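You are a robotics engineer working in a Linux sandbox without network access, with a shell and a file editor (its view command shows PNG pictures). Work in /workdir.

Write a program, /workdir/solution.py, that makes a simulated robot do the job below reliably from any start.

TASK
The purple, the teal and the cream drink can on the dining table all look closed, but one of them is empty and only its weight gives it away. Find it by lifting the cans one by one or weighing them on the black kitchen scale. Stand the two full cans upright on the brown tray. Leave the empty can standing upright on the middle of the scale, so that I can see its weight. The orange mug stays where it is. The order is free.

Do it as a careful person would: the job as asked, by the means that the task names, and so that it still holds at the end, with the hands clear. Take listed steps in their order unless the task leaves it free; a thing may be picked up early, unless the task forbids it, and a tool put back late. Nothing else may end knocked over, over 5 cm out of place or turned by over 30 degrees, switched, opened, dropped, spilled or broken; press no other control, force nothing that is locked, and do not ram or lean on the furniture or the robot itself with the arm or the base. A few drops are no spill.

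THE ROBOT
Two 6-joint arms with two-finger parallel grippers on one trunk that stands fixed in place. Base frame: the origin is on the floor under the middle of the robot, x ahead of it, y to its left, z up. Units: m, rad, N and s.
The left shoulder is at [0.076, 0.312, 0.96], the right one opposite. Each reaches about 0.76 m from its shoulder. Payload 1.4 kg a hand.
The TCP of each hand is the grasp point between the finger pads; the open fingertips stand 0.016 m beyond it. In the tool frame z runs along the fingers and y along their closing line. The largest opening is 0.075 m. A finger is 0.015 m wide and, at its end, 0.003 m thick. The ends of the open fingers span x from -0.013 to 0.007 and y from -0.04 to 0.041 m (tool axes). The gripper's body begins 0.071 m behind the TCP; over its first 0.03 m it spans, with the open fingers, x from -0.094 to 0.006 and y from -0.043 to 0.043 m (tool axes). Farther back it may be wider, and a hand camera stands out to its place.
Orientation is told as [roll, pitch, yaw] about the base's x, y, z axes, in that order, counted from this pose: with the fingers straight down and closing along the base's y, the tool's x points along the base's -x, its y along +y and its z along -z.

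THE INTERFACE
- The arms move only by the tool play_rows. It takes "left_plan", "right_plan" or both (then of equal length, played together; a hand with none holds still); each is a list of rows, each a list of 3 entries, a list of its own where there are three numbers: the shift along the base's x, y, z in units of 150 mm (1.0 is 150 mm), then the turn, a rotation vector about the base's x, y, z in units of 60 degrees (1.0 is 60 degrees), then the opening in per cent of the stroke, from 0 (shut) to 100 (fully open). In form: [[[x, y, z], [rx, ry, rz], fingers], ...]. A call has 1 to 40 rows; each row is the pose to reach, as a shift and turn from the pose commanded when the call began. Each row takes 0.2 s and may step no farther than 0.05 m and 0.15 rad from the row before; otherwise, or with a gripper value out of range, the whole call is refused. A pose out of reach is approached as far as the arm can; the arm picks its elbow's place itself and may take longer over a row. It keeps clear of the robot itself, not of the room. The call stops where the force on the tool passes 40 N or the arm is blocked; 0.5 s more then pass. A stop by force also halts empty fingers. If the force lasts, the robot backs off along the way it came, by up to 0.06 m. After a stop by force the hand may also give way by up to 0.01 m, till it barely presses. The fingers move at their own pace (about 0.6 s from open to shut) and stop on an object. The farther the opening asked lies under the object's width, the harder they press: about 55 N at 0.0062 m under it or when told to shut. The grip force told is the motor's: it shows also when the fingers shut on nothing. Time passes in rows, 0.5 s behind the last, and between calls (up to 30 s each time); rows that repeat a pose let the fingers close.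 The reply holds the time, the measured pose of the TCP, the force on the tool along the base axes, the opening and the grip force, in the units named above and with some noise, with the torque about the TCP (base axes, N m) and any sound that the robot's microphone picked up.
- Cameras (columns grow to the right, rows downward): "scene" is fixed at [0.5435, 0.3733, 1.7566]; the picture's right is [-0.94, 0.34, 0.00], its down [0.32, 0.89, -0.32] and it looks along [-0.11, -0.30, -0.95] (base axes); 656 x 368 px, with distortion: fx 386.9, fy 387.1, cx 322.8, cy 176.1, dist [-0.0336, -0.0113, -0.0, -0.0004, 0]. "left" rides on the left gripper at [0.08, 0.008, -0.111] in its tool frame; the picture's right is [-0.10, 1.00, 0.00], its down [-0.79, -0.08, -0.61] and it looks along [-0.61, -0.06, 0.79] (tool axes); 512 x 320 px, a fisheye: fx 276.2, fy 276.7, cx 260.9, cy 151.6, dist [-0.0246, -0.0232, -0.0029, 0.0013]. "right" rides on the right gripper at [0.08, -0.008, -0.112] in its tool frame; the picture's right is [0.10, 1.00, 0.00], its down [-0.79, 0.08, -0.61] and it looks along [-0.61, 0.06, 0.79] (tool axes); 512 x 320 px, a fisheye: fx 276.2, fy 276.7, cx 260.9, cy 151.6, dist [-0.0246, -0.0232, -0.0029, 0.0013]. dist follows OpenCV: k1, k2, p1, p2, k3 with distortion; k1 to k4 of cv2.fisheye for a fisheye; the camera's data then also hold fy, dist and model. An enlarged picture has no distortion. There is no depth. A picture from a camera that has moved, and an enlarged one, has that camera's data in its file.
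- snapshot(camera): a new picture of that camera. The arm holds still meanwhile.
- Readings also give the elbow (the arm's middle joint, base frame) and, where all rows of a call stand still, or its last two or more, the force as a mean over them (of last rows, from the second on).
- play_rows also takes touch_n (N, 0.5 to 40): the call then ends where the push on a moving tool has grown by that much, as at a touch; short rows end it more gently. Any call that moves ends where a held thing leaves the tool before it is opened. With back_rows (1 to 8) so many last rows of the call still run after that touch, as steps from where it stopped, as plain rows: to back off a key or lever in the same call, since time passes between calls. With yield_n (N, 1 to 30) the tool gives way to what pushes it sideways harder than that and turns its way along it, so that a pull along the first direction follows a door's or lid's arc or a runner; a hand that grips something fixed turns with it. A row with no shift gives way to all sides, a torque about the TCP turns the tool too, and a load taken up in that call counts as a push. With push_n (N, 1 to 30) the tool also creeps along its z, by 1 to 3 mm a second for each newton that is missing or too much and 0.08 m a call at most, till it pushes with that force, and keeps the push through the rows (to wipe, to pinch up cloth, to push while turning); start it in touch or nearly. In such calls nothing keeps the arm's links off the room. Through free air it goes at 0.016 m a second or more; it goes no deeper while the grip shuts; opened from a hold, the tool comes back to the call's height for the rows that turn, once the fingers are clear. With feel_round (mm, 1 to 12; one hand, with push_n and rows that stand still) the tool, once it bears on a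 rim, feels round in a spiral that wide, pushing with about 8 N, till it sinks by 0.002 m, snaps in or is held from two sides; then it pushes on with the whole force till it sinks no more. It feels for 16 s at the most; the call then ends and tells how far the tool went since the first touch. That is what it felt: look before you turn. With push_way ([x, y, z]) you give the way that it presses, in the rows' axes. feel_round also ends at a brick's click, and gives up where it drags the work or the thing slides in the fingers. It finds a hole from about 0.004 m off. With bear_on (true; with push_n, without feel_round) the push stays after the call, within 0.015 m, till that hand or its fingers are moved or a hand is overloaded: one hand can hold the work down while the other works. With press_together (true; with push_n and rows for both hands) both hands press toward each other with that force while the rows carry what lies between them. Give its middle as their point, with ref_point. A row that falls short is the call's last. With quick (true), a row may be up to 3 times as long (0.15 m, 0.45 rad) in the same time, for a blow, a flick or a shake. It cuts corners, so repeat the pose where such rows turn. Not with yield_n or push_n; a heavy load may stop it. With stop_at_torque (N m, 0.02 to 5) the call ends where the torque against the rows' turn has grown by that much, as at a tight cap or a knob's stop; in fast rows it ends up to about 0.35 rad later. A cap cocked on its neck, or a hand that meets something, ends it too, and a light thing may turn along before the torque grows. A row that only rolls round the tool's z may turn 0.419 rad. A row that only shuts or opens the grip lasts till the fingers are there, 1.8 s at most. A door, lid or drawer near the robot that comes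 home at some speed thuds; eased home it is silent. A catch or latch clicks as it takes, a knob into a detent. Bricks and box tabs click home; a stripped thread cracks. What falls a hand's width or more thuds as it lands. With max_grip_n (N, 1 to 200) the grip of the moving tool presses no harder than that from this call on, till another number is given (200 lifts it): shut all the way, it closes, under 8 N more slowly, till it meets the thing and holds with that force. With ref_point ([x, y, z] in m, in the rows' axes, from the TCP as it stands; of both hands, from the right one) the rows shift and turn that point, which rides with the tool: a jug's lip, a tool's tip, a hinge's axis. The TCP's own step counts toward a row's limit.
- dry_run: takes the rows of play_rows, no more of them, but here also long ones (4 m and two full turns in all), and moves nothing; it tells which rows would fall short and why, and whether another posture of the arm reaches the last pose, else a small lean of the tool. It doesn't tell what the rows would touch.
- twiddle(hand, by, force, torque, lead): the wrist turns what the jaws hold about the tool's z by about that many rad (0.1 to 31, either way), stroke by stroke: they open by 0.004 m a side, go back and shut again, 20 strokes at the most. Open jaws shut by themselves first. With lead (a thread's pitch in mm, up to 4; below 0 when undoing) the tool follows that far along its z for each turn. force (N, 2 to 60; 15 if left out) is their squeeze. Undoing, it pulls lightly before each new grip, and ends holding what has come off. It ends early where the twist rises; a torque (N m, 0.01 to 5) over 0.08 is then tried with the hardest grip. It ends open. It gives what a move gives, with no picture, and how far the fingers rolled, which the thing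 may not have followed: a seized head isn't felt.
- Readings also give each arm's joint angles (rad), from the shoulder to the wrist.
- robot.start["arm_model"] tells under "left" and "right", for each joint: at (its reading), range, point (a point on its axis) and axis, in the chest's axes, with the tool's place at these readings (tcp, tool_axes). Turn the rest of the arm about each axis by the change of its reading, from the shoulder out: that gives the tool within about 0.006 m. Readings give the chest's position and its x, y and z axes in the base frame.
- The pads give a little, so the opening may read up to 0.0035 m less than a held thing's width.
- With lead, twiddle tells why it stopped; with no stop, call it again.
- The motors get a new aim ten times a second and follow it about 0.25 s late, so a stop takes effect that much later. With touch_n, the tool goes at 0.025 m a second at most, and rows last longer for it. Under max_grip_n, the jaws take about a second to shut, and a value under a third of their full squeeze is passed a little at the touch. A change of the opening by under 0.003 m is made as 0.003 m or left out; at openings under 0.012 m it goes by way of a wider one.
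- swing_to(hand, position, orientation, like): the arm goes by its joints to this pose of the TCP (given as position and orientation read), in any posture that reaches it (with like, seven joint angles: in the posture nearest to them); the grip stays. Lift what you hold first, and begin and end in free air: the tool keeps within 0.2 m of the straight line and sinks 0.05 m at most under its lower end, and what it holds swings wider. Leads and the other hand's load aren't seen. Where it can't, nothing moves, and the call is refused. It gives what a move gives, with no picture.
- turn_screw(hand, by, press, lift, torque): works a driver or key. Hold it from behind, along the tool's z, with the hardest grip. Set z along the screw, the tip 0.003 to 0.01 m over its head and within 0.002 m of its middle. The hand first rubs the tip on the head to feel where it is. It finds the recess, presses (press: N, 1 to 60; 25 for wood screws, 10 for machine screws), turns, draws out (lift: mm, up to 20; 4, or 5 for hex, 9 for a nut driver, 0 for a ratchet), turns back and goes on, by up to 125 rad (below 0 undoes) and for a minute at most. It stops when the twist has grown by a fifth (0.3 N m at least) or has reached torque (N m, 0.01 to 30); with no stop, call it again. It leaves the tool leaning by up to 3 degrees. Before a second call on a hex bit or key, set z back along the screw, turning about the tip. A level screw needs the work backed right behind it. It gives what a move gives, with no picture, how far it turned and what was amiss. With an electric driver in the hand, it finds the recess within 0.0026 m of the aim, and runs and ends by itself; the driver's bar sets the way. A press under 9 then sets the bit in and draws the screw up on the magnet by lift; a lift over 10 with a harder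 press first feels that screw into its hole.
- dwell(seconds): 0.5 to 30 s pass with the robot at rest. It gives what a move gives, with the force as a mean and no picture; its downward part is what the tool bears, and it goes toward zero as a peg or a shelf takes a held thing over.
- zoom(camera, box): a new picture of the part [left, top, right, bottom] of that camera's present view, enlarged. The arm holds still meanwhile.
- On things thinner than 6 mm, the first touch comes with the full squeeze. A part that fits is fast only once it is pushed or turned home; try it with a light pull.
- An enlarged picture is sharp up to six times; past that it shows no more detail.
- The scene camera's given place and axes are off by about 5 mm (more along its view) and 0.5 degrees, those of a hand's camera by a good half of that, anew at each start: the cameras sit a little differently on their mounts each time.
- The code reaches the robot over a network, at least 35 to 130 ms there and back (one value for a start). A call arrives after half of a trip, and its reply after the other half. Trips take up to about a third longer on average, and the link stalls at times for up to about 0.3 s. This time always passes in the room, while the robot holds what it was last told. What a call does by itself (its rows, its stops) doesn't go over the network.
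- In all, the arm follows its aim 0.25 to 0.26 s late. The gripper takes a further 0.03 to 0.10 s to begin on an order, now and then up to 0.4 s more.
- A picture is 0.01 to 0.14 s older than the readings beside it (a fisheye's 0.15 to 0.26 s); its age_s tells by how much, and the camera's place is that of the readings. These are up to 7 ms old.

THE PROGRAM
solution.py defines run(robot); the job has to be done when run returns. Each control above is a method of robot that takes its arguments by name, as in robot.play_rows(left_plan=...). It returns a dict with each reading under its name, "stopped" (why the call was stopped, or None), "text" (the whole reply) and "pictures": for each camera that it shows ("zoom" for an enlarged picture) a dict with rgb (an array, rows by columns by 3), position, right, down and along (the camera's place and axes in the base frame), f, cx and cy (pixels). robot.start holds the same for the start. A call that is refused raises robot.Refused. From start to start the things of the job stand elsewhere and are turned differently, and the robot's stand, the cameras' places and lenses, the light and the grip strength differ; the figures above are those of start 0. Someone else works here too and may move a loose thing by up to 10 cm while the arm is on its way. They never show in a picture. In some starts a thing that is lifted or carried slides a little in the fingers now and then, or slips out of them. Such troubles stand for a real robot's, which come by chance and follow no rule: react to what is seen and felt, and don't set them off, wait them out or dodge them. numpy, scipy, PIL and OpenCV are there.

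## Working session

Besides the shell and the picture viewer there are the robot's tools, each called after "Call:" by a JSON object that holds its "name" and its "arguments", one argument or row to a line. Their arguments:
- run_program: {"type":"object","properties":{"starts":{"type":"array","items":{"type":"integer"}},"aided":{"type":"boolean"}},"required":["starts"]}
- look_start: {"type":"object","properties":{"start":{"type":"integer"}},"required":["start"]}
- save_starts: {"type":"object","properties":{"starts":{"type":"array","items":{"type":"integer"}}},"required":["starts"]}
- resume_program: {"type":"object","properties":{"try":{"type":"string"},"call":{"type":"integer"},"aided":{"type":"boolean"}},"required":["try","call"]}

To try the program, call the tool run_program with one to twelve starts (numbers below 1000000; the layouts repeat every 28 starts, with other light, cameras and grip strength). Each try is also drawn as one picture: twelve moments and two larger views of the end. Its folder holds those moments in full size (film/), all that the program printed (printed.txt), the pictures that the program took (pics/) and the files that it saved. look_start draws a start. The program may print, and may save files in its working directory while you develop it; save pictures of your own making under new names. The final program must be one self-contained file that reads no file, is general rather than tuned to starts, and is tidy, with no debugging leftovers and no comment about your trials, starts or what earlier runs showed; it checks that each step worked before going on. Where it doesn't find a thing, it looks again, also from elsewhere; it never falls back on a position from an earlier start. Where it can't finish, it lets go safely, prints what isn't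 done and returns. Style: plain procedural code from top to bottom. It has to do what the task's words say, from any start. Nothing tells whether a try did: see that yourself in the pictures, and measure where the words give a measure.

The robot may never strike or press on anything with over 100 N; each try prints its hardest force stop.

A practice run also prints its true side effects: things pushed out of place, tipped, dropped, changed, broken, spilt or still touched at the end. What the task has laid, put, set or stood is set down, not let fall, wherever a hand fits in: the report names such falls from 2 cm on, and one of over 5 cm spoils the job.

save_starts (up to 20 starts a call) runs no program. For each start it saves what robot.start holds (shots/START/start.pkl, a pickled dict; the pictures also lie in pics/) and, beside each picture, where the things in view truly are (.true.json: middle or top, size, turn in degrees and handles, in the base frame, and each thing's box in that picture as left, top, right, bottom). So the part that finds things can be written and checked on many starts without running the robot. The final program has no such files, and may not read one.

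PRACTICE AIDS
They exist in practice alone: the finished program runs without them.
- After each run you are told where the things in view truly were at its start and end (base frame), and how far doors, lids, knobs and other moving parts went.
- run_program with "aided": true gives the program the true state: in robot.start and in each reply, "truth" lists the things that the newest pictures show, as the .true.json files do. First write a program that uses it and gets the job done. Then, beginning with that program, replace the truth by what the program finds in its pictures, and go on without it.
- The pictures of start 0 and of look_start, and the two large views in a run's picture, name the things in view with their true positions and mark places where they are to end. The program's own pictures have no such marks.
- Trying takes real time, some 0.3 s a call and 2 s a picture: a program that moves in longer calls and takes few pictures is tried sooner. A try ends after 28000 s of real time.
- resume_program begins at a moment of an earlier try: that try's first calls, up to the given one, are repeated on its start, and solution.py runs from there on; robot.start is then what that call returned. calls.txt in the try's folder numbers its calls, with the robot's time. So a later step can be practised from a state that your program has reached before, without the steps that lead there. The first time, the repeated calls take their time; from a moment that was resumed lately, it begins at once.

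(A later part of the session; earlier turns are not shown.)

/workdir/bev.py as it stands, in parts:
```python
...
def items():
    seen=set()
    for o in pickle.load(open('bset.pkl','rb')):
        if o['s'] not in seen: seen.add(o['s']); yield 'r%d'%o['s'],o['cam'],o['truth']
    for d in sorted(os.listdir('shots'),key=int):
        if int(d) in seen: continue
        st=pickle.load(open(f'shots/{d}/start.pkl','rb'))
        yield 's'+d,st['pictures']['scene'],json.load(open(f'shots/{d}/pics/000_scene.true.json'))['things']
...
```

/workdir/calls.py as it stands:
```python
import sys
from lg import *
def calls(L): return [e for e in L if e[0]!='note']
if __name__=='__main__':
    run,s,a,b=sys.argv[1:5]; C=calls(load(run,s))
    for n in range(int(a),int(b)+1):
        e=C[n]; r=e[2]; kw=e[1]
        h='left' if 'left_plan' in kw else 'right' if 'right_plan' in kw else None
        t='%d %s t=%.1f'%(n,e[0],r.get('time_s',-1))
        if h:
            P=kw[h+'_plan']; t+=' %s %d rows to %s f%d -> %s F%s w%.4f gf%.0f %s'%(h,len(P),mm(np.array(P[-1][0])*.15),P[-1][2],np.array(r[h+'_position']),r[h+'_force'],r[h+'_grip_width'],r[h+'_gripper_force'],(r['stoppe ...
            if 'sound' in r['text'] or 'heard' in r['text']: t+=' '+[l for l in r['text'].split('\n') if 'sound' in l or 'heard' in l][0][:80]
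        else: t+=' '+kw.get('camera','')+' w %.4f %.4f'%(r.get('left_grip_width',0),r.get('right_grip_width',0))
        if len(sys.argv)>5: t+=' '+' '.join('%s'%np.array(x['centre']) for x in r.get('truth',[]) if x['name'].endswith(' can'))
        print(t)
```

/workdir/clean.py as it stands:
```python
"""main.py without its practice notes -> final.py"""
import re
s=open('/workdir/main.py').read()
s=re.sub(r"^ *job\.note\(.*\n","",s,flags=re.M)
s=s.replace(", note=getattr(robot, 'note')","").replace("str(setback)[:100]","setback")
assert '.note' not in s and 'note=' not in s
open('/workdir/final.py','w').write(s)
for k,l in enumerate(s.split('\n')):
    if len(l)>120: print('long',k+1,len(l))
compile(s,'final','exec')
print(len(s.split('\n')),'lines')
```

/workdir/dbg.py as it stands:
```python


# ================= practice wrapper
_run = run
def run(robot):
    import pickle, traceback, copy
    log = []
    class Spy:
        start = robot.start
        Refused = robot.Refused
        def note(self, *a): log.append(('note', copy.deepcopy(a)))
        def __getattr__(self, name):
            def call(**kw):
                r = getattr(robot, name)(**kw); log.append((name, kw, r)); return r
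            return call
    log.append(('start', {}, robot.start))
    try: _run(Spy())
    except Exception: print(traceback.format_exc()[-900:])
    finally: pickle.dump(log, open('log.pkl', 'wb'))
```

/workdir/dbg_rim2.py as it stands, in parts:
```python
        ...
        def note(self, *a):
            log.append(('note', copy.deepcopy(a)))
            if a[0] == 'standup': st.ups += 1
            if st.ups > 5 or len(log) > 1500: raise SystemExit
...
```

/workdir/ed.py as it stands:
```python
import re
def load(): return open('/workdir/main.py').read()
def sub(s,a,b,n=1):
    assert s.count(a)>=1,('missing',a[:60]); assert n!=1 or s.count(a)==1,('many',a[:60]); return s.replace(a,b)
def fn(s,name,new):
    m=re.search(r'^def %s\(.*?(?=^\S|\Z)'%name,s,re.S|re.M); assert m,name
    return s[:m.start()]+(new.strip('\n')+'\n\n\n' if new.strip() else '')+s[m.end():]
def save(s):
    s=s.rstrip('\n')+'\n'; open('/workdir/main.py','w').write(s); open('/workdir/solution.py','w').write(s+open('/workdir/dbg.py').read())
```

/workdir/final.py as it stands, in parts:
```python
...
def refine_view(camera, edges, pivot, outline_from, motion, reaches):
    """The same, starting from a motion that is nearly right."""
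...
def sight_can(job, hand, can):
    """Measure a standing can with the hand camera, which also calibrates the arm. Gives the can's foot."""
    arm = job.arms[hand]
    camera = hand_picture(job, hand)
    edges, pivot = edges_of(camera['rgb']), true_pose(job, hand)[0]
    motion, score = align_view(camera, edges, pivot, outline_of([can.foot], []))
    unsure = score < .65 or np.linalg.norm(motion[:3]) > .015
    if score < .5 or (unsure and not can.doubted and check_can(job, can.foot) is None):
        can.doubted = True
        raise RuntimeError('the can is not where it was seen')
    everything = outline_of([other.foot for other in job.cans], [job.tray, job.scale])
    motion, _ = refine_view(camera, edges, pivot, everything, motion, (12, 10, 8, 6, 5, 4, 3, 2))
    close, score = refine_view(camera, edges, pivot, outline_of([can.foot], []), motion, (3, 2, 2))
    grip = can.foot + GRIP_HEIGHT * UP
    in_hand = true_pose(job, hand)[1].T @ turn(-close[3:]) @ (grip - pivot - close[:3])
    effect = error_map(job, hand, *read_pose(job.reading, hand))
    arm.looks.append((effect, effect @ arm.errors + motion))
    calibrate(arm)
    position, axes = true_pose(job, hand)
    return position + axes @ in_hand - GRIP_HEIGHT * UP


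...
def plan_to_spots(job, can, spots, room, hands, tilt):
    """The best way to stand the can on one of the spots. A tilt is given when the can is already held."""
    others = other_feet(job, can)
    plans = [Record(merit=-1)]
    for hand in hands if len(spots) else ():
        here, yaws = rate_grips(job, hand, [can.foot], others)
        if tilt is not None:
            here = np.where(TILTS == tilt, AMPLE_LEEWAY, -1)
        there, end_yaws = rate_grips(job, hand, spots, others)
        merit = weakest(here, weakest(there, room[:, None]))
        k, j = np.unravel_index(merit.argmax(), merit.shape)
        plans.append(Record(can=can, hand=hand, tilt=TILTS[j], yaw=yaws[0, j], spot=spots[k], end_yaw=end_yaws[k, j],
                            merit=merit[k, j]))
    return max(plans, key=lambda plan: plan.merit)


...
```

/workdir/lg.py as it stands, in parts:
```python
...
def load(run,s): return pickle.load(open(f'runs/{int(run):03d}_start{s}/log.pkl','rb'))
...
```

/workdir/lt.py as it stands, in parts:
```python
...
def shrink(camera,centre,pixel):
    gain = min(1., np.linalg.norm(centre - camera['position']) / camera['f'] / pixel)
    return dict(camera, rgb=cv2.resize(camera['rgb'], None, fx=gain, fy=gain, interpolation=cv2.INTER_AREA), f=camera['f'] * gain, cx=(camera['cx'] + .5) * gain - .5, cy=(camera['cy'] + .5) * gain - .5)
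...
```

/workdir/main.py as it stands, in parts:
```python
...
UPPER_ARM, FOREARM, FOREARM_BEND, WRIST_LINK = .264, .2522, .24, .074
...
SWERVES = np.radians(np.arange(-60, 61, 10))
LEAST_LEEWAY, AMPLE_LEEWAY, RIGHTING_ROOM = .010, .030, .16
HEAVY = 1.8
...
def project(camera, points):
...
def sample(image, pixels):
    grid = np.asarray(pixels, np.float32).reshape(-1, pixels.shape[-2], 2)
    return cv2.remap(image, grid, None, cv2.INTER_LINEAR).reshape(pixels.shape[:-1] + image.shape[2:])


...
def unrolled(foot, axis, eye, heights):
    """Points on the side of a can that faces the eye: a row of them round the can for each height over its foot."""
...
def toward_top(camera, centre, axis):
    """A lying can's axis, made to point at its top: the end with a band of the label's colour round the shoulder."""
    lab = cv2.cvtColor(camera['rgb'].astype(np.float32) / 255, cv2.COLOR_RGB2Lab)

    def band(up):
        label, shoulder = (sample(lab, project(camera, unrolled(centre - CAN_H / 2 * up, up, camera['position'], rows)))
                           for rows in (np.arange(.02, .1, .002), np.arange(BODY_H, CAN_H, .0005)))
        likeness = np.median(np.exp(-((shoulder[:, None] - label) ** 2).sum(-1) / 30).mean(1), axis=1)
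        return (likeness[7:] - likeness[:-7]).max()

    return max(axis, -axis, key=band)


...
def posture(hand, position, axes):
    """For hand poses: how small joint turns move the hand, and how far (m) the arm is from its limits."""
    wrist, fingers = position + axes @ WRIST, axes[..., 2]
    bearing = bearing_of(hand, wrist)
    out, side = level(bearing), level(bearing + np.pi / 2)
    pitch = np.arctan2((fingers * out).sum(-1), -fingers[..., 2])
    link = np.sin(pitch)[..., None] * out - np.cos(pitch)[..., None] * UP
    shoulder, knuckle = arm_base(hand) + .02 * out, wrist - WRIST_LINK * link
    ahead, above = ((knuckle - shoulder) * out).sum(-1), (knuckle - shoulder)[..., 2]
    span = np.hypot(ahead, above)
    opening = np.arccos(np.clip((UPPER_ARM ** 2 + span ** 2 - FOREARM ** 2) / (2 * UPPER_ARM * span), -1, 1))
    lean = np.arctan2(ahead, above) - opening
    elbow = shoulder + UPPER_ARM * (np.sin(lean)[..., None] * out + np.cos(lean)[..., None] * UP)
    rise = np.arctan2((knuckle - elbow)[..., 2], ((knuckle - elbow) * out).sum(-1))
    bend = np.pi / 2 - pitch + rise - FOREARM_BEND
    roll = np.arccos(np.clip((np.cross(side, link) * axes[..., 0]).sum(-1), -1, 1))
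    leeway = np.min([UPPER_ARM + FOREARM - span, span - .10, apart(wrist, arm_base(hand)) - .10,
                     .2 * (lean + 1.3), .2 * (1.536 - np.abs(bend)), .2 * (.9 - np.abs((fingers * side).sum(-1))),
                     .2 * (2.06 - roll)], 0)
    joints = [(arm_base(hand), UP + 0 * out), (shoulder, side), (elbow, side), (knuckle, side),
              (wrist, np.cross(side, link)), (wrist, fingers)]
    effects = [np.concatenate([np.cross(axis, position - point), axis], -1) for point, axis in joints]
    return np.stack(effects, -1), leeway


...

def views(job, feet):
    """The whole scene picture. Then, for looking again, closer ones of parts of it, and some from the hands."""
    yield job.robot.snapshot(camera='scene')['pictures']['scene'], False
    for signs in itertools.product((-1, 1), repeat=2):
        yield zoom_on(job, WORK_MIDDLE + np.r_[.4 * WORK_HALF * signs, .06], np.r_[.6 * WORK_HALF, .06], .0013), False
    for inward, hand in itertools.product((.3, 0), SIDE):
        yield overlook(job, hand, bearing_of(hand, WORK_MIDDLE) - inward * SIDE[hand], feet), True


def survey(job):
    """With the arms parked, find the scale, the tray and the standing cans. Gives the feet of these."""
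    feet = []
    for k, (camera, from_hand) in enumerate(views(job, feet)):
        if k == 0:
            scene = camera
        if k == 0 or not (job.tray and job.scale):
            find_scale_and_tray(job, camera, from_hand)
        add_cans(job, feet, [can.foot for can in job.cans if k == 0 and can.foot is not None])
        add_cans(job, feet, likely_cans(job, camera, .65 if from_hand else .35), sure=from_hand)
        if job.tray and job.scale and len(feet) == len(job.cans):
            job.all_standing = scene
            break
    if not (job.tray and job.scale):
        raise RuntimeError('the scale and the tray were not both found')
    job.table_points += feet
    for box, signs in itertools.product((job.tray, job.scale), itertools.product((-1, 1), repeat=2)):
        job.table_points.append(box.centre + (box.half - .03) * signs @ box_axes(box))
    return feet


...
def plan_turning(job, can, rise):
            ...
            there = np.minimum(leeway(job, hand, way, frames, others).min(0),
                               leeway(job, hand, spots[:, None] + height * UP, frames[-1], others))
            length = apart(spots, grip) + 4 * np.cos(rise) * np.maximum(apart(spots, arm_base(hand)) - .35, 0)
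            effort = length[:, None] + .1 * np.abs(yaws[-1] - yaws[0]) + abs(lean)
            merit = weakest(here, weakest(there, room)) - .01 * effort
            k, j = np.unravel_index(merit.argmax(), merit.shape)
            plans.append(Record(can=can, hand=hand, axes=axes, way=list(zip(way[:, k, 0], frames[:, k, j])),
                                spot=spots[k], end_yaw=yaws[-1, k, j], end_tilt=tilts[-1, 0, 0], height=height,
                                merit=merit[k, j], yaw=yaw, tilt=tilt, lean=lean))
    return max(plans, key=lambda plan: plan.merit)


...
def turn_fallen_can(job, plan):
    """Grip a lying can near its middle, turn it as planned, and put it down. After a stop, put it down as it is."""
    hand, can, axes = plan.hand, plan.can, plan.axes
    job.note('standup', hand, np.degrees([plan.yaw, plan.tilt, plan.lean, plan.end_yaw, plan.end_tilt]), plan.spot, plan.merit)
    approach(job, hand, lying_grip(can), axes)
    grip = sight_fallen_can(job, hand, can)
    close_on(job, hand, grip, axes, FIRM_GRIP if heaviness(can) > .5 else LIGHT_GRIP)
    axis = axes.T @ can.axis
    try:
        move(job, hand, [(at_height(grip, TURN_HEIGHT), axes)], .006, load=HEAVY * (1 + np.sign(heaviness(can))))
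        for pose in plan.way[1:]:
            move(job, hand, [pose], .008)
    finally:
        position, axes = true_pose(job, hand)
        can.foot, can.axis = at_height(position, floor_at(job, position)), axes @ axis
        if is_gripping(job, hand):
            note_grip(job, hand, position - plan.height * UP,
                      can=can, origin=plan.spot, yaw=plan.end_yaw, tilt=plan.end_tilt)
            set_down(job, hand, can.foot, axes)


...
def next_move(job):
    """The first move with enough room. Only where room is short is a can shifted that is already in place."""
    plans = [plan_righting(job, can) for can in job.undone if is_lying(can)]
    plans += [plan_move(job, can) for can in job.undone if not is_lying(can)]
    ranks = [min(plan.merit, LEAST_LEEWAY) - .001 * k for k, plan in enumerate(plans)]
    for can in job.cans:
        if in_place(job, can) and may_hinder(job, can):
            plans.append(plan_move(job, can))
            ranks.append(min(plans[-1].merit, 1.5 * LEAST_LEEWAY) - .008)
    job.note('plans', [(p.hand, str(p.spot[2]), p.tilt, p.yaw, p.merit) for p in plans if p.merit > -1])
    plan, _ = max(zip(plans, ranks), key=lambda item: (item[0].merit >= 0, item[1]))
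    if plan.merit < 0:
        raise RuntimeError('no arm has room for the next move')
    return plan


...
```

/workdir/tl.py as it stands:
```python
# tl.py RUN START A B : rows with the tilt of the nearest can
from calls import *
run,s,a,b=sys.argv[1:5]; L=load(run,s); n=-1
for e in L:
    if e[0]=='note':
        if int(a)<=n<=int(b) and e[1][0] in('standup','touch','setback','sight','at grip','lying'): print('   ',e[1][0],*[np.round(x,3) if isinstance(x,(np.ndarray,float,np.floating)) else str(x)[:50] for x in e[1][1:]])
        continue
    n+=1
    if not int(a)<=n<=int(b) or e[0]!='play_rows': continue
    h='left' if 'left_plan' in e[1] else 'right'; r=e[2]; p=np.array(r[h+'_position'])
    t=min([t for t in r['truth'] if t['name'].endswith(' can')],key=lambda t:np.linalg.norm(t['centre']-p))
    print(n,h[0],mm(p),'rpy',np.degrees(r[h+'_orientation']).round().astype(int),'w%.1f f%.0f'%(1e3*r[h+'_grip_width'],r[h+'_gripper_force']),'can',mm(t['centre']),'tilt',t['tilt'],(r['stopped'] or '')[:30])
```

View /workdir/pics/ends4.png

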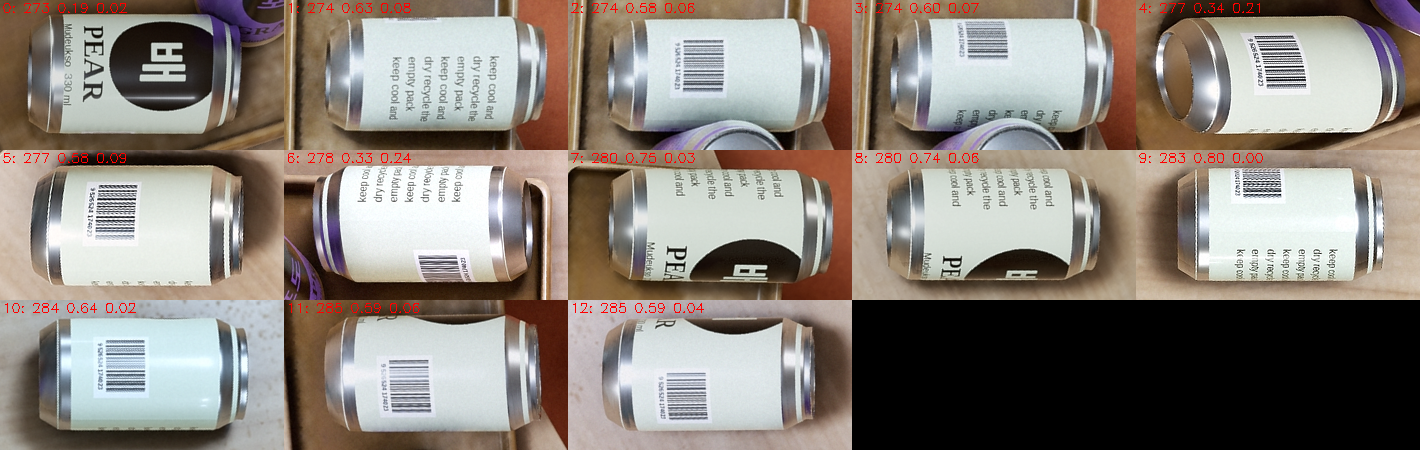

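```bash
cd /workdir && cat > te4.py <<'EOF'
import main as M, numpy as np, cv2, pickle, itertools
from lt import shrink
S=pickle.load(open('ends2.pkl','rb')); N=pickle.load(open('ends3.pkl','rb')); N[6]=(N[6][0],N[6][1],-N[6][2]); S+=N
R={}; ims=[]
rows2=np.arange(.100,.1265,.0005)
for n,(z,c,t) in enumerate(S):
    cam=shrink(z,c,.0007); lab=cv2.cvtColor(cam['rgb'].astype(np.float32)/255,cv2.COLOR_RGB2Lab)
    D=[]; V=[]
    for up in (t,-t):
        label,sh=(M.sample(lab,M.project(cam,M.unrolled(c-.061*up,up,cam['position'],rows))) for rows in (np.arange(.02,.1,.002),rows2))
        D.append((sh[:,None]-label)**2)
        V.append(M.sample(cam['rgb'],M.project(cam,M.unrolled(c-.061*up,up,cam['position'],np.arange(.09,.13,.0005)))))
    if n>=32: ims.append(np.pad(cv2.resize(np.hstack([V[0][::-1],V[1][::-1]]),None,fx=2,fy=2),((2,2),(4,4),(0,0))))
    D=np.array(D)
    for wl,sig,q,sm in itertools.product((.15,.3,.5,1),(10,30),(35,50),(1,4)):
        P=np.percentile(np.exp(-(D@[wl*wl,1,1])/sig).mean(2),q,axis=2)
        E=np.min([np.roll(P,k,1) for k in range(-(sm//2),sm-sm//2)],0)
        d=7
        R.setdefault((wl,sig,q,sm,'below'),[]).append((E[:,d:]-P[:,:-d])[:,10:37].max(1))
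out=[]
for k,v in R.items():
    v=np.array(v); m=(v[:,0]-v[:,1])/(np.abs(v[:,0])+np.abs(v[:,1])+.02); out.append((m.min(),k,np.sort(m)[:5].round(2),np.argsort(m)[:5]))
for o in sorted(out,key=lambda o:-o[0])[:10]: print(*o[1:])
while len(ims)%7: ims.append(0*ims[0])
cv2.imwrite('pics/ends5.png',np.vstack([np.hstack(ims[k:k+7]) for k in range(0,len(ims),7)])[...,::-1])
EOF
python te4.py
```

```text
(0.3, 10, 50, 1, 'below') [0.39 0.44 0.46 0.49 0.53] [39 22 50 23  5]
(0.15, 10, 50, 1, 'below') [0.37 0.44 0.44 0.47 0.5 ] [39 50 55 49 38]
(0.5, 10, 50, 1, 'below') [0.24 0.28 0.32 0.33 0.43] [50 22 25 26  4]
(0.5, 30, 50, 1, 'below') [0.15 0.18 0.24 0.35 0.36] [39 50 48 49 38]
(0.15, 10, 35, 1, 'below') [0.14 0.2  0.29 0.29 0.41] [ 5 18 48 22 39]
(0.3, 30, 50, 1, 'below') [0.13 0.19 0.21 0.23 0.25] [39 50 48 38 49]
(0.3, 10, 35, 1, 'below') [0.11 0.24 0.25 0.28 0.29] [ 5 12 22 18 48]
(0.3, 30, 35, 1, 'below') [0.09 0.18 0.19 0.22 0.26] [48 50 39 38 49]
(0.15, 30, 35, 1, 'below') [0.08 0.15 0.17 0.17 0.18] [18 49 48 32 39]
(0.15, 30, 50, 1, 'below') [0.05 0.09 0.17 0.18 0.18] [55 32 45 49 39]
```

```bash
cd /workdir && cat > e53.py <<'EOF'
from ed import *
s=load()
s=sub(s,'''    lab = cv2.cvtColor(camera['rgb'].astype(np.float32) / 255, cv2.COLOR_RGB2Lab)

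    def band''','''    lab = cv2.cvtColor(camera['rgb'].astype(np.float32) / 255, cv2.COLOR_RGB2Lab) * np.float32([.3, 1, 1])

    def band''')
s=sub(s,".sum(-1) / 30).mean(1), axis=1)",".sum(-1) / 10).mean(1), axis=1)")
s=sub(s,"RIGHTING_ROOM = .010, .030, .16","RIGHTING_ROOM = .010, .030, .21")
save(s)
EOF
python e53.py; python tl.py 45 274 221 229; python tl.py 45 274 294 306; python tl.py 44 278 220 228; python - <<'EOF'
import main as M,pickle,numpy as np
from lt import shrink
S=pickle.load(open('ends2.pkl','rb')); N=pickle.load(open('ends3.pkl','rb')); N[6]=(N[6][0],N[6][1],-N[6][2]); S+=N
print(sum(M.toward_top(shrink(z,c,.0007),c,-t)@t>0 for z,c,t in S),len(S))
EOF
```

```text
221 l  524  176  995 rpy [-25 -31  81] w74.9 f0 can  564  201  792 tilt 81 
222 l  529  174  883 rpy [-25 -31  82] w74.9 f0 can  564  201  792 tilt 81 
    sight left 0.928 [ 0.01   0.016 -0.002 -0.109  0.046  0.028]
224 l  549  189  828 rpy [-25 -32  81] w74.9 f0 can  564  201  792 tilt 81 
225 l  571  202  806 rpy [-27 -32  82] w74.9 f0 can  564  201  792 tilt 81 
    at grip left [ 0.003 -0.001  0.004]
226 l  570  203  805 rpy [-26 -32  82] w66.2 f6 can  566  199  792 tilt 81 
227 l  570  203  805 rpy [-26 -32  82] w66.2 f21 can  566  199  792 tilt 81 
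228 l  576  201  873 rpy [-29 -31  83] w62.3 f0 can  594  184  791 tilt 82 stopped in row 11 (left hand):
    setback the left arm stopped in row 11 (left hand): the he
229 l  576  201  873 rpy [-29 -31  83] w72.4 f0 can  594  184  791 tilt 82 
294 l  624  158  871 rpy [ -3 -47 -20] w72.4 f0 can  650  150  813 tilt 0 
295 l  648  149  848 rpy [ -3 -48 -20] w72.4 f0 can  650  150  813 tilt 0 
    at grip left [0.002 0.    0.002]
296 l  648  147  847 rpy [ -3 -48 -20] w65.2 f7 can  651  151  813 tilt 0 
297 l  648  148  848 rpy [ -3 -48 -20] w65.2 f11 can  651  151  813 tilt 0 
299 l  638  150  849 rpy [ -3 -45 -20] w65.2 f11 can  641  154  813 tilt 1 
300 l  631  151  860 rpy [ -4 -42 -19] w65.2 f11 can  632  155  823 tilt 2 
302 l  631  151  860 rpy [ -4 -42 -19] w65.2 f22 can  632  155  824 tilt 2 
305 l  644  149  910 rpy [ -3 -48 -20] w61.2 f0 can  630  153  813 tilt 0 stopped in row 5 (left hand): 
    setback the can slipped out of the fingers
306 l  643  148  910 rpy [ -3 -48 -20] w71.3 f0 can  630  153  813 tilt 0 
220 l  484   85  993 rpy [  0 -45  -8] w74.6 f0 can  542   77  785 tilt 90 
221 l  491   86  876 rpy [  0 -45  -7] w74.6 f0 can  542   77  785 tilt 90 
    sight left 0.848 [ 0.017 -0.    -0.003 -0.001 -0.039 -0.005]
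223 l  507   80  820 rpy [  0 -45  -7] w74.6 f0 can  542   77  785 tilt 90 
224 l  533   79  796 rpy [  0 -45  -7] w74.6 f0 can  542   77  785 tilt 90 
    at grip left [0.    0.001 0.   ]
225 l  534   78  797 rpy [  0 -46  -7] w65.3 f5 can  542   78  785 tilt 90 
226 l  534   77  797 rpy [  0 -46  -7] w65.0 f24 can  542   78  785 tilt 90 
227 l  542   76  843 rpy [ -1 -47  -7] w60.1 f0 can  536   81  785 tilt 90 stopped in row 7 (left hand): 
    setback the left arm stopped in row 7 (left hand): the hel
228 l  542   76  843 rpy [ -1 -47  -7] w70.3 f0 can  536   81  785 tilt 90 
57 57
```

```bash
cd /workdir && cat > e54.py <<'EOF'
from ed import *
s=load()
s=sub(s,"merit=merit[k, j], yaw=yaw, tilt=tilt, lean=lean))","merit=merit[k, j]))")
s=sub(s,"job.note('standup', hand, np.degrees([plan.yaw, plan.tilt, plan.lean, plan.end_yaw, plan.end_tilt]), plan.spot, plan.merit)","job.note('standup', hand, np.degrees([plan.end_yaw, plan.end_tilt]), plan.spot, plan.merit)")
s=sub(s,"[(p.hand, str(p.spot[2]), p.tilt, p.yaw, p.merit) for p","[(p.hand, str(p.spot[2]), getattr(p, 'tilt', 0), getattr(p, 'yaw', 0), p.merit) for p")
s=sub(s,"    close, score = refine_view(","    close, _ = refine_view(")
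save(s)
EOF
python e54.py && python clean.py && cat > lint.py <<'EOF'
import ast,sys,re,builtins
src=open(sys.argv[1]).read(); t=ast.parse(src)
loads={n.id for n in ast.walk(t) if isinstance(n,ast.Name) and isinstance(n.ctx,ast.Load)}
glob=set()
for n in t.body:
    if isinstance(n,ast.FunctionDef): glob.add(n.name)
    elif isinstance(n,ast.Assign): glob|={x.id for x in ast.walk(n) if isinstance(x,ast.Name) and isinstance(x.ctx,ast.Store)}
    elif isinstance(n,(ast.Import,ast.ImportFrom)): glob|={a.asname or a.name for a in n.names}
print('unused globals',glob-loads-{'run'})
for f in t.body:
    if isinstance(f,ast.FunctionDef):
        st={n.id for n in ast.walk(f) if isinstance(n,ast.Name) and isinstance(n.ctx,ast.Store)}|{a.arg for a in ast.walk(f) if isinstance(a,ast.arg)}|{g.name for g in ast.walk(f) if isinstance(g,ast.FunctionDef) and g is not f}|{h.name for h in ast.walk(f) if isinstance(h,ast.ExceptHandler) and h.name}
        ld={n.id for n in ast.walk(f) if isinstance(n,ast.Name) and isinstance(n.ctx,ast.Load)}
        if st-ld-{'_'}: print(f.name,'unused',st-ld-{'_'})
        u=ld-st-glob-set(dir(builtins))
        if u: print(f.name,'undefined',u)
        if st&glob: print(f.name,'shadows',st&glob)
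kw={k.arg for n in ast.walk(t) if isinstance(n,ast.Call) and getattr(n.func,'id','') in('Record','note_grip') for k in n.keywords if k.arg}
at={n.attr for n in ast.walk(t) if isinstance(n,ast.Attribute) and isinstance(n.ctx,ast.Load)}
print('unused fields',kw-at)
EOF
python lint.py final.py; grep -n -i "truth\|start \|trial\|debug\|print(" final.py
```

```text
1329 lines
unused globals set()
posture shadows {'leeway'}
label_views shadows {'views'}
follow_slide shadows {'views'}
unused fields set()
371:    start = max(fits, key=lambda item: item[0])[1]
372:    x, y, angle = start + snap_to_edges(edges, lambda change: curve(start + change), np.zeros(3),
583:    start = bearing_of(hand, true_pose(job, hand)[0])
972:    middle = (start + end) / 2
975:    routes = np.concatenate([start + share * (bends - start), bends + share[1:] * (end - bends)]).swapaxes(0, 1)
1094:    arm, start = job.arms[hand], true_pose(job, hand)[0]
1096:        move(job, hand, [(start + height * UP, axes)], .006, load)
1099:        short = np.linalg.solve(effect, np.r_[start + height * UP - position, turn_between(axes, reached)])
1110:    start = np.r_[(position + axes @ grip.foot)[:2], np.arctan2(-axes[0, 1], axes[1, 1])]
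1298:            print('Setback:', setback)
1301:        print('Not done: no can has been weighed or put in its place.')
1304:        print('Not done: the empty can was not seen standing on the middle of the scale.')
1306:        print(f"Not done: {goals.count('tray')} of the full cans not seen standing on the tray.")
1321:            print('Setback:', setback)
1324:            print('Done: the full cans stand on the tray and the empty one on the scale.')
```

```bash
cd /workdir && cat > e55.py <<'EOF'
from ed import *
s=load()
s=sub(s,"    leeway = np.min([UPPER_ARM","    margin = np.min([UPPER_ARM")
s=sub(s,"    return np.stack(effects, -1), leeway","    return np.stack(effects, -1), margin")
s=sub(s,"def views(job, feet):","def table_views(job, feet):")
s=sub(s,"enumerate(views(job, feet))","enumerate(table_views(job, feet))")
save(s)
EOF
python e55.py && python clean.py && python lint.py final.py && cp final.py solution.py && cp main.py exp/main_final1.py && cp final.py exp/final1.py && grep -c "open(\|pickle\|truth" solution.py; sed -n '1040,1329p' solution.py
```

```text
1329 lines
unused globals set()
unused fields set()
0

def close_on(job, hand, grip, axes, squeeze):
    """Bring the fingers round the can at that point, and close them on it gently."""
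    for back in (.035, 0):
        creep(job, hand, grip - back * axes[:, 2], axes)
    set_fingers(job, hand, 0, SOFT_TOUCH)
    set_fingers(job, hand, max(0, 100 * (job.reading[hand + '_grip_width'] - PINCH) / STROKE), squeeze)
    if not is_gripping(job, hand):
        raise RuntimeError('the fingers shut on nothing')


def note_grip(job, hand, foot, **details):
    """Note that the hand now holds an upright can with its foot there, and how the can looks from the hand."""
    position, axes = true_pose(job, hand)
    grip = job.arms[hand].grip = Record(foot=axes.T @ (foot - position), up=axes.T @ UP, slid=0, **details)
    grip.label = label_views(job, hand, grip, [0])[0]


def check_hold(job, hand, spot):
    """Allow for a slide of the can. After a long one, stand it on the spot below, if there is one, to grip it anew."""
    grip = job.arms[hand].grip
    follow_slide(job, hand, grip)
    if grip.slid > MOST_SLIDE and spot is not None:
        grip.slid = 0
        set_down(job, hand, spot, true_pose(job, hand)[1])
        raise RuntimeError('the can slid in the fingers')


def take_up(job, plan):
    """Come up to the can under the hand camera's eye, and lift it. Only a full can bears a firm grip."""
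    hand, can = plan.hand, plan.can
    approach(job, hand, can.foot + GRIP_HEIGHT * UP, hand_axes(plan.yaw, plan.tilt))
    foot = sight_can(job, hand, can)
    first, plan = plan, plan_move(job, can, [hand])
    if plan.merit < 0:
        raise RuntimeError(f'the {hand} arm has too little room for this can')
    if abs(plan.tilt - first.tilt) > .1 or abs(plan.yaw - first.yaw) > .2:
        withdraw(job, hand)
        approach(job, hand, can.foot + GRIP_HEIGHT * UP, hand_axes(plan.yaw, plan.tilt))
        foot = sight_can(job, hand, can)
    axes = hand_axes(plan.yaw, plan.tilt)
    settle(job, hand, way_in(foot + GRIP_HEIGHT * UP, axes)[2], axes)
    foot = sight_can(job, hand, can)
    close_on(job, hand, foot + GRIP_HEIGHT * UP - GRIP_SHORT * level(plan.yaw), axes, LIGHT_GRIP)
    note_grip(job, hand, foot, can=can, origin=foot, yaw=plan.yaw, tilt=plan.tilt)
    weight = heft(job, hand, axes)
    check_hold(job, hand, foot)
    can.felt.append(weight)
    if heaviness(can) > .5:
        set_fingers(job, hand, job.arms[hand].opening, FIRM_GRIP)


def heft(job, hand, axes):
    """Lift the can and feel its weight (N), by how far the soft joints give under it."""
    arm, start = job.arms[hand], true_pose(job, hand)[0]
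    for height, load in ((.022, HEAVY), (.036, None)):
        move(job, hand, [(start + height * UP, axes)], .006, load)
        position, reached = true_pose(job, hand)
        effect = posture(hand, *read_pose(job.reading, hand))[0]
        short = np.linalg.solve(effect, np.r_[start + height * UP - position, turn_between(axes, reached)])
        give = effect[2] / STIFFNESS / STICTION
        arm.load += short / STICTION @ give / (give @ give)
    weight, arm.load = arm.load, np.clip(arm.load, 0, 4.5)
    return weight


def carry(job, hand, spot, yaw):
    """Carry the can to above the spot, so low and slowly that it lands upright if it slips."""
    grip = job.arms[hand].grip
    position, axes = true_pose(job, hand)
    start = np.r_[(position + axes @ grip.foot)[:2], np.arctan2(-axes[0, 1], axes[1, 1])]
    route, room = plan_route(job, hand, start, np.r_[spot[:2], yaw], grip.tilt, other_feet(job, grip.can))
    rim_gap = -np.maximum(inset(job.tray, route), inset(job.scale, route)) - CAN_R
    heights = np.maximum(np.where(rim_gap < CAN_R, RIM_CARRY, LOW_CARRY), HIGH_CARRY if room < .003 else 0)
    feet, frames = np.c_[route[:, :2], heights], hand_axes(route[:, 2], grip.tilt)
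    stages = np.ceil(np.cumsum(np.r_[0, apart(route[1:], route[:-1])]) / LOOK_EVERY)
    for stage in np.unique(stages):
        stretch = np.flatnonzero(stages == stage)
        move(job, hand, [(feet[k] - frames[k] @ grip.foot, frames[k]) for k in stretch], .006)
        end = stretch[-1]
        grip.can.foot = at_height(feet[end], TABLE)
        if 0 < end < len(route) - 1:
            check_hold(job, hand, grip.can.foot if rim_gap[end] > .01 and heights[end] < HIGH_CARRY else None)


def touch_down(job, hand, spot, axes, depth):
    """Lower the can in small steps till it sinks no more, and hand its weight over. False if it sinks by depth."""
    arm = job.arms[hand]
    follow_slide(job, hand, arm.grip)
    place = spot - axes @ arm.grip.foot + OVERSHOOT * np.cross(UP, axes[:, 1])
    above = max(true_pose(job, hand)[0][2] - place[2], 0)
    move(job, hand, [(place + min(above, .022) * UP, axes)], .01)
    settle(job, hand, place + min(above, .012) * UP, axes, .004)
    heights = [true_pose(job, hand)[0][2]]
    while len(heights) < 5 or heights[-5] - heights[-1] > .004:
        if heights[-1] < place[2] - depth:
            return False
        move(job, hand, [(at_height(place, heights[-1] - .005), axes)], .003)
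        heights.append(true_pose(job, hand)[0][2])
    softness = (posture(hand, place, axes)[0][2] ** 2 / STIFFNESS).sum()
    arm.load -= 4 * .005 / softness
    move(job, hand, [true_pose(job, hand)], load=0)
    arm.grip.can.foot = spot
    return True


def set_down(job, hand, spot, axes):
    """Stand the can on the spot or, if nothing bears it there, back where it came from. Only then let go."""
    grip = job.arms[hand].grip
    if not touch_down(job, hand, spot, axes, .04):
        carry(job, hand, grip.origin, grip.yaw)
        touch_down(job, hand, grip.origin, hand_axes(grip.yaw, grip.tilt), GRIP_HEIGHT)
    job.arms[hand].grip = None
    set_fingers(job, hand, 100)
    withdraw(job, hand)


def withdraw(job, hand):
    """Rise clear of the cans with the open hand, drawing back as far as leaves the most room."""
    position, axes = true_pose(job, hand)
    back = np.cross(axes[:, 1], UP) * np.sign(axes[2, 0]) * np.array([.04, .02, .06, 0, .08, .1])[:, None]
    ends = at_height(position, max(CLEAR_HEIGHT, position[2])) + back
    others = [can.foot for can in job.cans if apart(can.foot, position) > CAN_R]
    room = leeway(job, hand, np.linspace(position, ends, 7)[1:], axes, others).min(0)
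    end = ends[np.minimum(room, LEAST_LEEWAY).argmax()]
    move(job, hand, [(position + .4 * (end - position), axes)], .005)
    move(job, hand, [(end, axes)], .015)


def get_off(job, hand):
    """With the can lost: loosen the fingers, rise straight up off it, and only then open them wide."""
    set_fingers(job, hand, min(100, 100 * (job.reading[hand + '_grip_width'] + .01) / STROKE))
    position, axes = true_pose(job, hand)
    move(job, hand, [(at_height(position, max(position[2] + .01, CLEAR_HEIGHT - .04)), axes)], .01)
    set_fingers(job, hand, 100)


def deliver(job, hand):
    """Stand the held can where it belongs, or else on the table, planning anew if something is moved meanwhile."""
    grip = job.arms[hand].grip
    glance(job, grip.can)
    for _ in range(3):
        plan = plan_move(job, grip.can, [hand], grip.tilt)
        carry(job, hand, plan.spot, plan.end_yaw)
        if not glance(job, grip.can):
            break
    set_down(job, hand, plan.spot, hand_axes(plan.end_yaw, grip.tilt))


def turn_fallen_can(job, plan):
    """Grip a lying can near its middle, turn it as planned, and put it down. After a stop, put it down as it is."""
    hand, can, axes = plan.hand, plan.can, plan.axes
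    approach(job, hand, lying_grip(can), axes)
    grip = sight_fallen_can(job, hand, can)
    close_on(job, hand, grip, axes, FIRM_GRIP if heaviness(can) > .5 else LIGHT_GRIP)
    axis = axes.T @ can.axis
    try:
        move(job, hand, [(at_height(grip, TURN_HEIGHT), axes)], .006, load=HEAVY * (1 + np.sign(heaviness(can))))
        for pose in plan.way[1:]:
            move(job, hand, [pose], .008)
    finally:
        position, axes = true_pose(job, hand)
        can.foot, can.axis = at_height(position, floor_at(job, position)), axes @ axis
        if is_gripping(job, hand):
            note_grip(job, hand, position - plan.height * UP,
                      can=can, origin=plan.spot, yaw=plan.end_yaw, tilt=plan.end_tilt)
            set_down(job, hand, can.foot, axes)


def clear_hand(job, hand):
    """Put down what the hand still holds, get it out from among the things, and park it."""
    if job.arms[hand].grip:
        deliver(job, hand)
    if job.arms[hand].opening < 100:
        get_off(job, hand)
    if true_pose(job, hand)[0][2] < CLEAR_HEIGHT - .03:
        withdraw(job, hand)
    park(job, hand)


def let_go_safely(job, hand):
    """The last resort: stand a held can down right where it is."""
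    if job.arms[hand].grip:
        position, axes = true_pose(job, hand)
        foot = position + axes @ job.arms[hand].grip.foot
        set_down(job, hand, at_height(foot, floor_at(job, foot)), axes)
    clear_hand(job, hand)


# ---------------------------------------------------------------- the job

def heaviness(can):
    """Above 0 for a can that seems full, below 0 for one that seems empty, 0 for one not yet weighed."""
    felt = np.mean(can.felt) - HEAVY if can.felt else 0
    return felt + (3 * np.mean([1 if digits > 2 else -1 for digits in can.shown]) if can.shown else 0)


def goal_of(job, can):
    """'scale' for the can that is most likely the empty one, else 'tray'."""
    weighed = any(other.felt for other in job.cans)
    return 'scale' if weighed and can is min(job.cans, key=heaviness) else 'tray'


def in_place(job, can):
    if is_lying(can):
        return False
    if goal_of(job, can) == 'tray':
        return inset(job.tray, can.foot) > CAN_R + .003
    return apart(can.foot, scale_middle(job)) < .015


def may_hinder(job, can):
    """Whether a can that is in place may leave too little room for righting a fallen can, or for a second beside it."""
    if any(is_lying(other) for other in job.cans):
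        return off_fallen(job, can.foot) < -.02
    return goal_of(job, can) == 'tray' and any(goal_of(job, other) == 'tray' for other in job.undone)


def next_move(job):
    """The first move with enough room. Only where room is short is a can shifted that is already in place."""
    plans = [plan_righting(job, can) for can in job.undone if is_lying(can)]
    plans += [plan_move(job, can) for can in job.undone if not is_lying(can)]
    ranks = [min(plan.merit, LEAST_LEEWAY) - .001 * k for k, plan in enumerate(plans)]
    for can in job.cans:
        if in_place(job, can) and may_hinder(job, can):
            plans.append(plan_move(job, can))
            ranks.append(min(plans[-1].merit, 1.5 * LEAST_LEEWAY) - .008)
    plan, _ = max(zip(plans, ranks), key=lambda item: (item[0].merit >= 0, item[1]))
    if plan.merit < 0:
        raise RuntimeError('no arm has room for the next move')
    return plan


def work_round(job):
    """Look the table over, read the scale, and move one can on unless all are in place."""
    for hand in SIDE:
        clear_hand(job, hand)
    tell_cans_apart(job, survey(job))
    on_scale = [can for can in job.cans if inset(job.scale, can.foot) > 0]
    if len(on_scale) == 1 and inset(job.scale, on_scale[0].foot) > CAN_R:
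        digits = read_display(job)
        if digits:
            on_scale[0].shown.append(digits)
    job.undone = [can for can in job.cans if not in_place(job, can)]
    if job.undone:
        plan = next_move(job)
        if is_lying(plan.can):
            turn_fallen_can(job, plan)
        else:
            take_up(job, plan)
            deliver(job, plan.hand)


def give_up(job):
    for hand in SIDE:
        try:
            let_go_safely(job, hand)
        except (RuntimeError, job.robot.Refused) as setback:
            print('Setback:', setback)
    goals = [goal_of(job, can) for can in job.undone]
    if not any(can.felt for can in job.cans):
        print('Not done: no can has been weighed or put in its place.')
        return
    if 'scale' in goals:
        print('Not done: the empty can was not seen standing on the middle of the scale.')
    if 'tray' in goals:
        print(f"Not done: {goals.count('tray')} of the full cans not seen standing on the tray.")


def run(robot):
    cans = [Record(foot=None, axis=UP, felt=[], shown=[], doubted=False) for _ in range(3)]
    arms = {hand: Record(opening=100, squeeze=0, grip=None, load=0., heading=0, parked=False,
                         looks=[], errors=0 * ERROR_SPREAD) for hand in SIDE}
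    job = Record(robot=robot, reading=robot.start, arms=arms, cans=cans, undone=cans, tray=None, scale=None,
                 table_points=[], all_standing=robot.start['pictures']['scene'])
    setbacks = 0
    for _ in range(MOST_ROUNDS):
        try:
            work_round(job)
            setbacks = 0
        except (RuntimeError, robot.Refused) as setback:
            print('Setback:', setback)
            setbacks += 1
        if not job.undone:
            print('Done: the full cans stand on the tray and the empty one on the scale.')
            return
        if setbacks == MOST_SETBACKS:
            break
    give_up(job)
```

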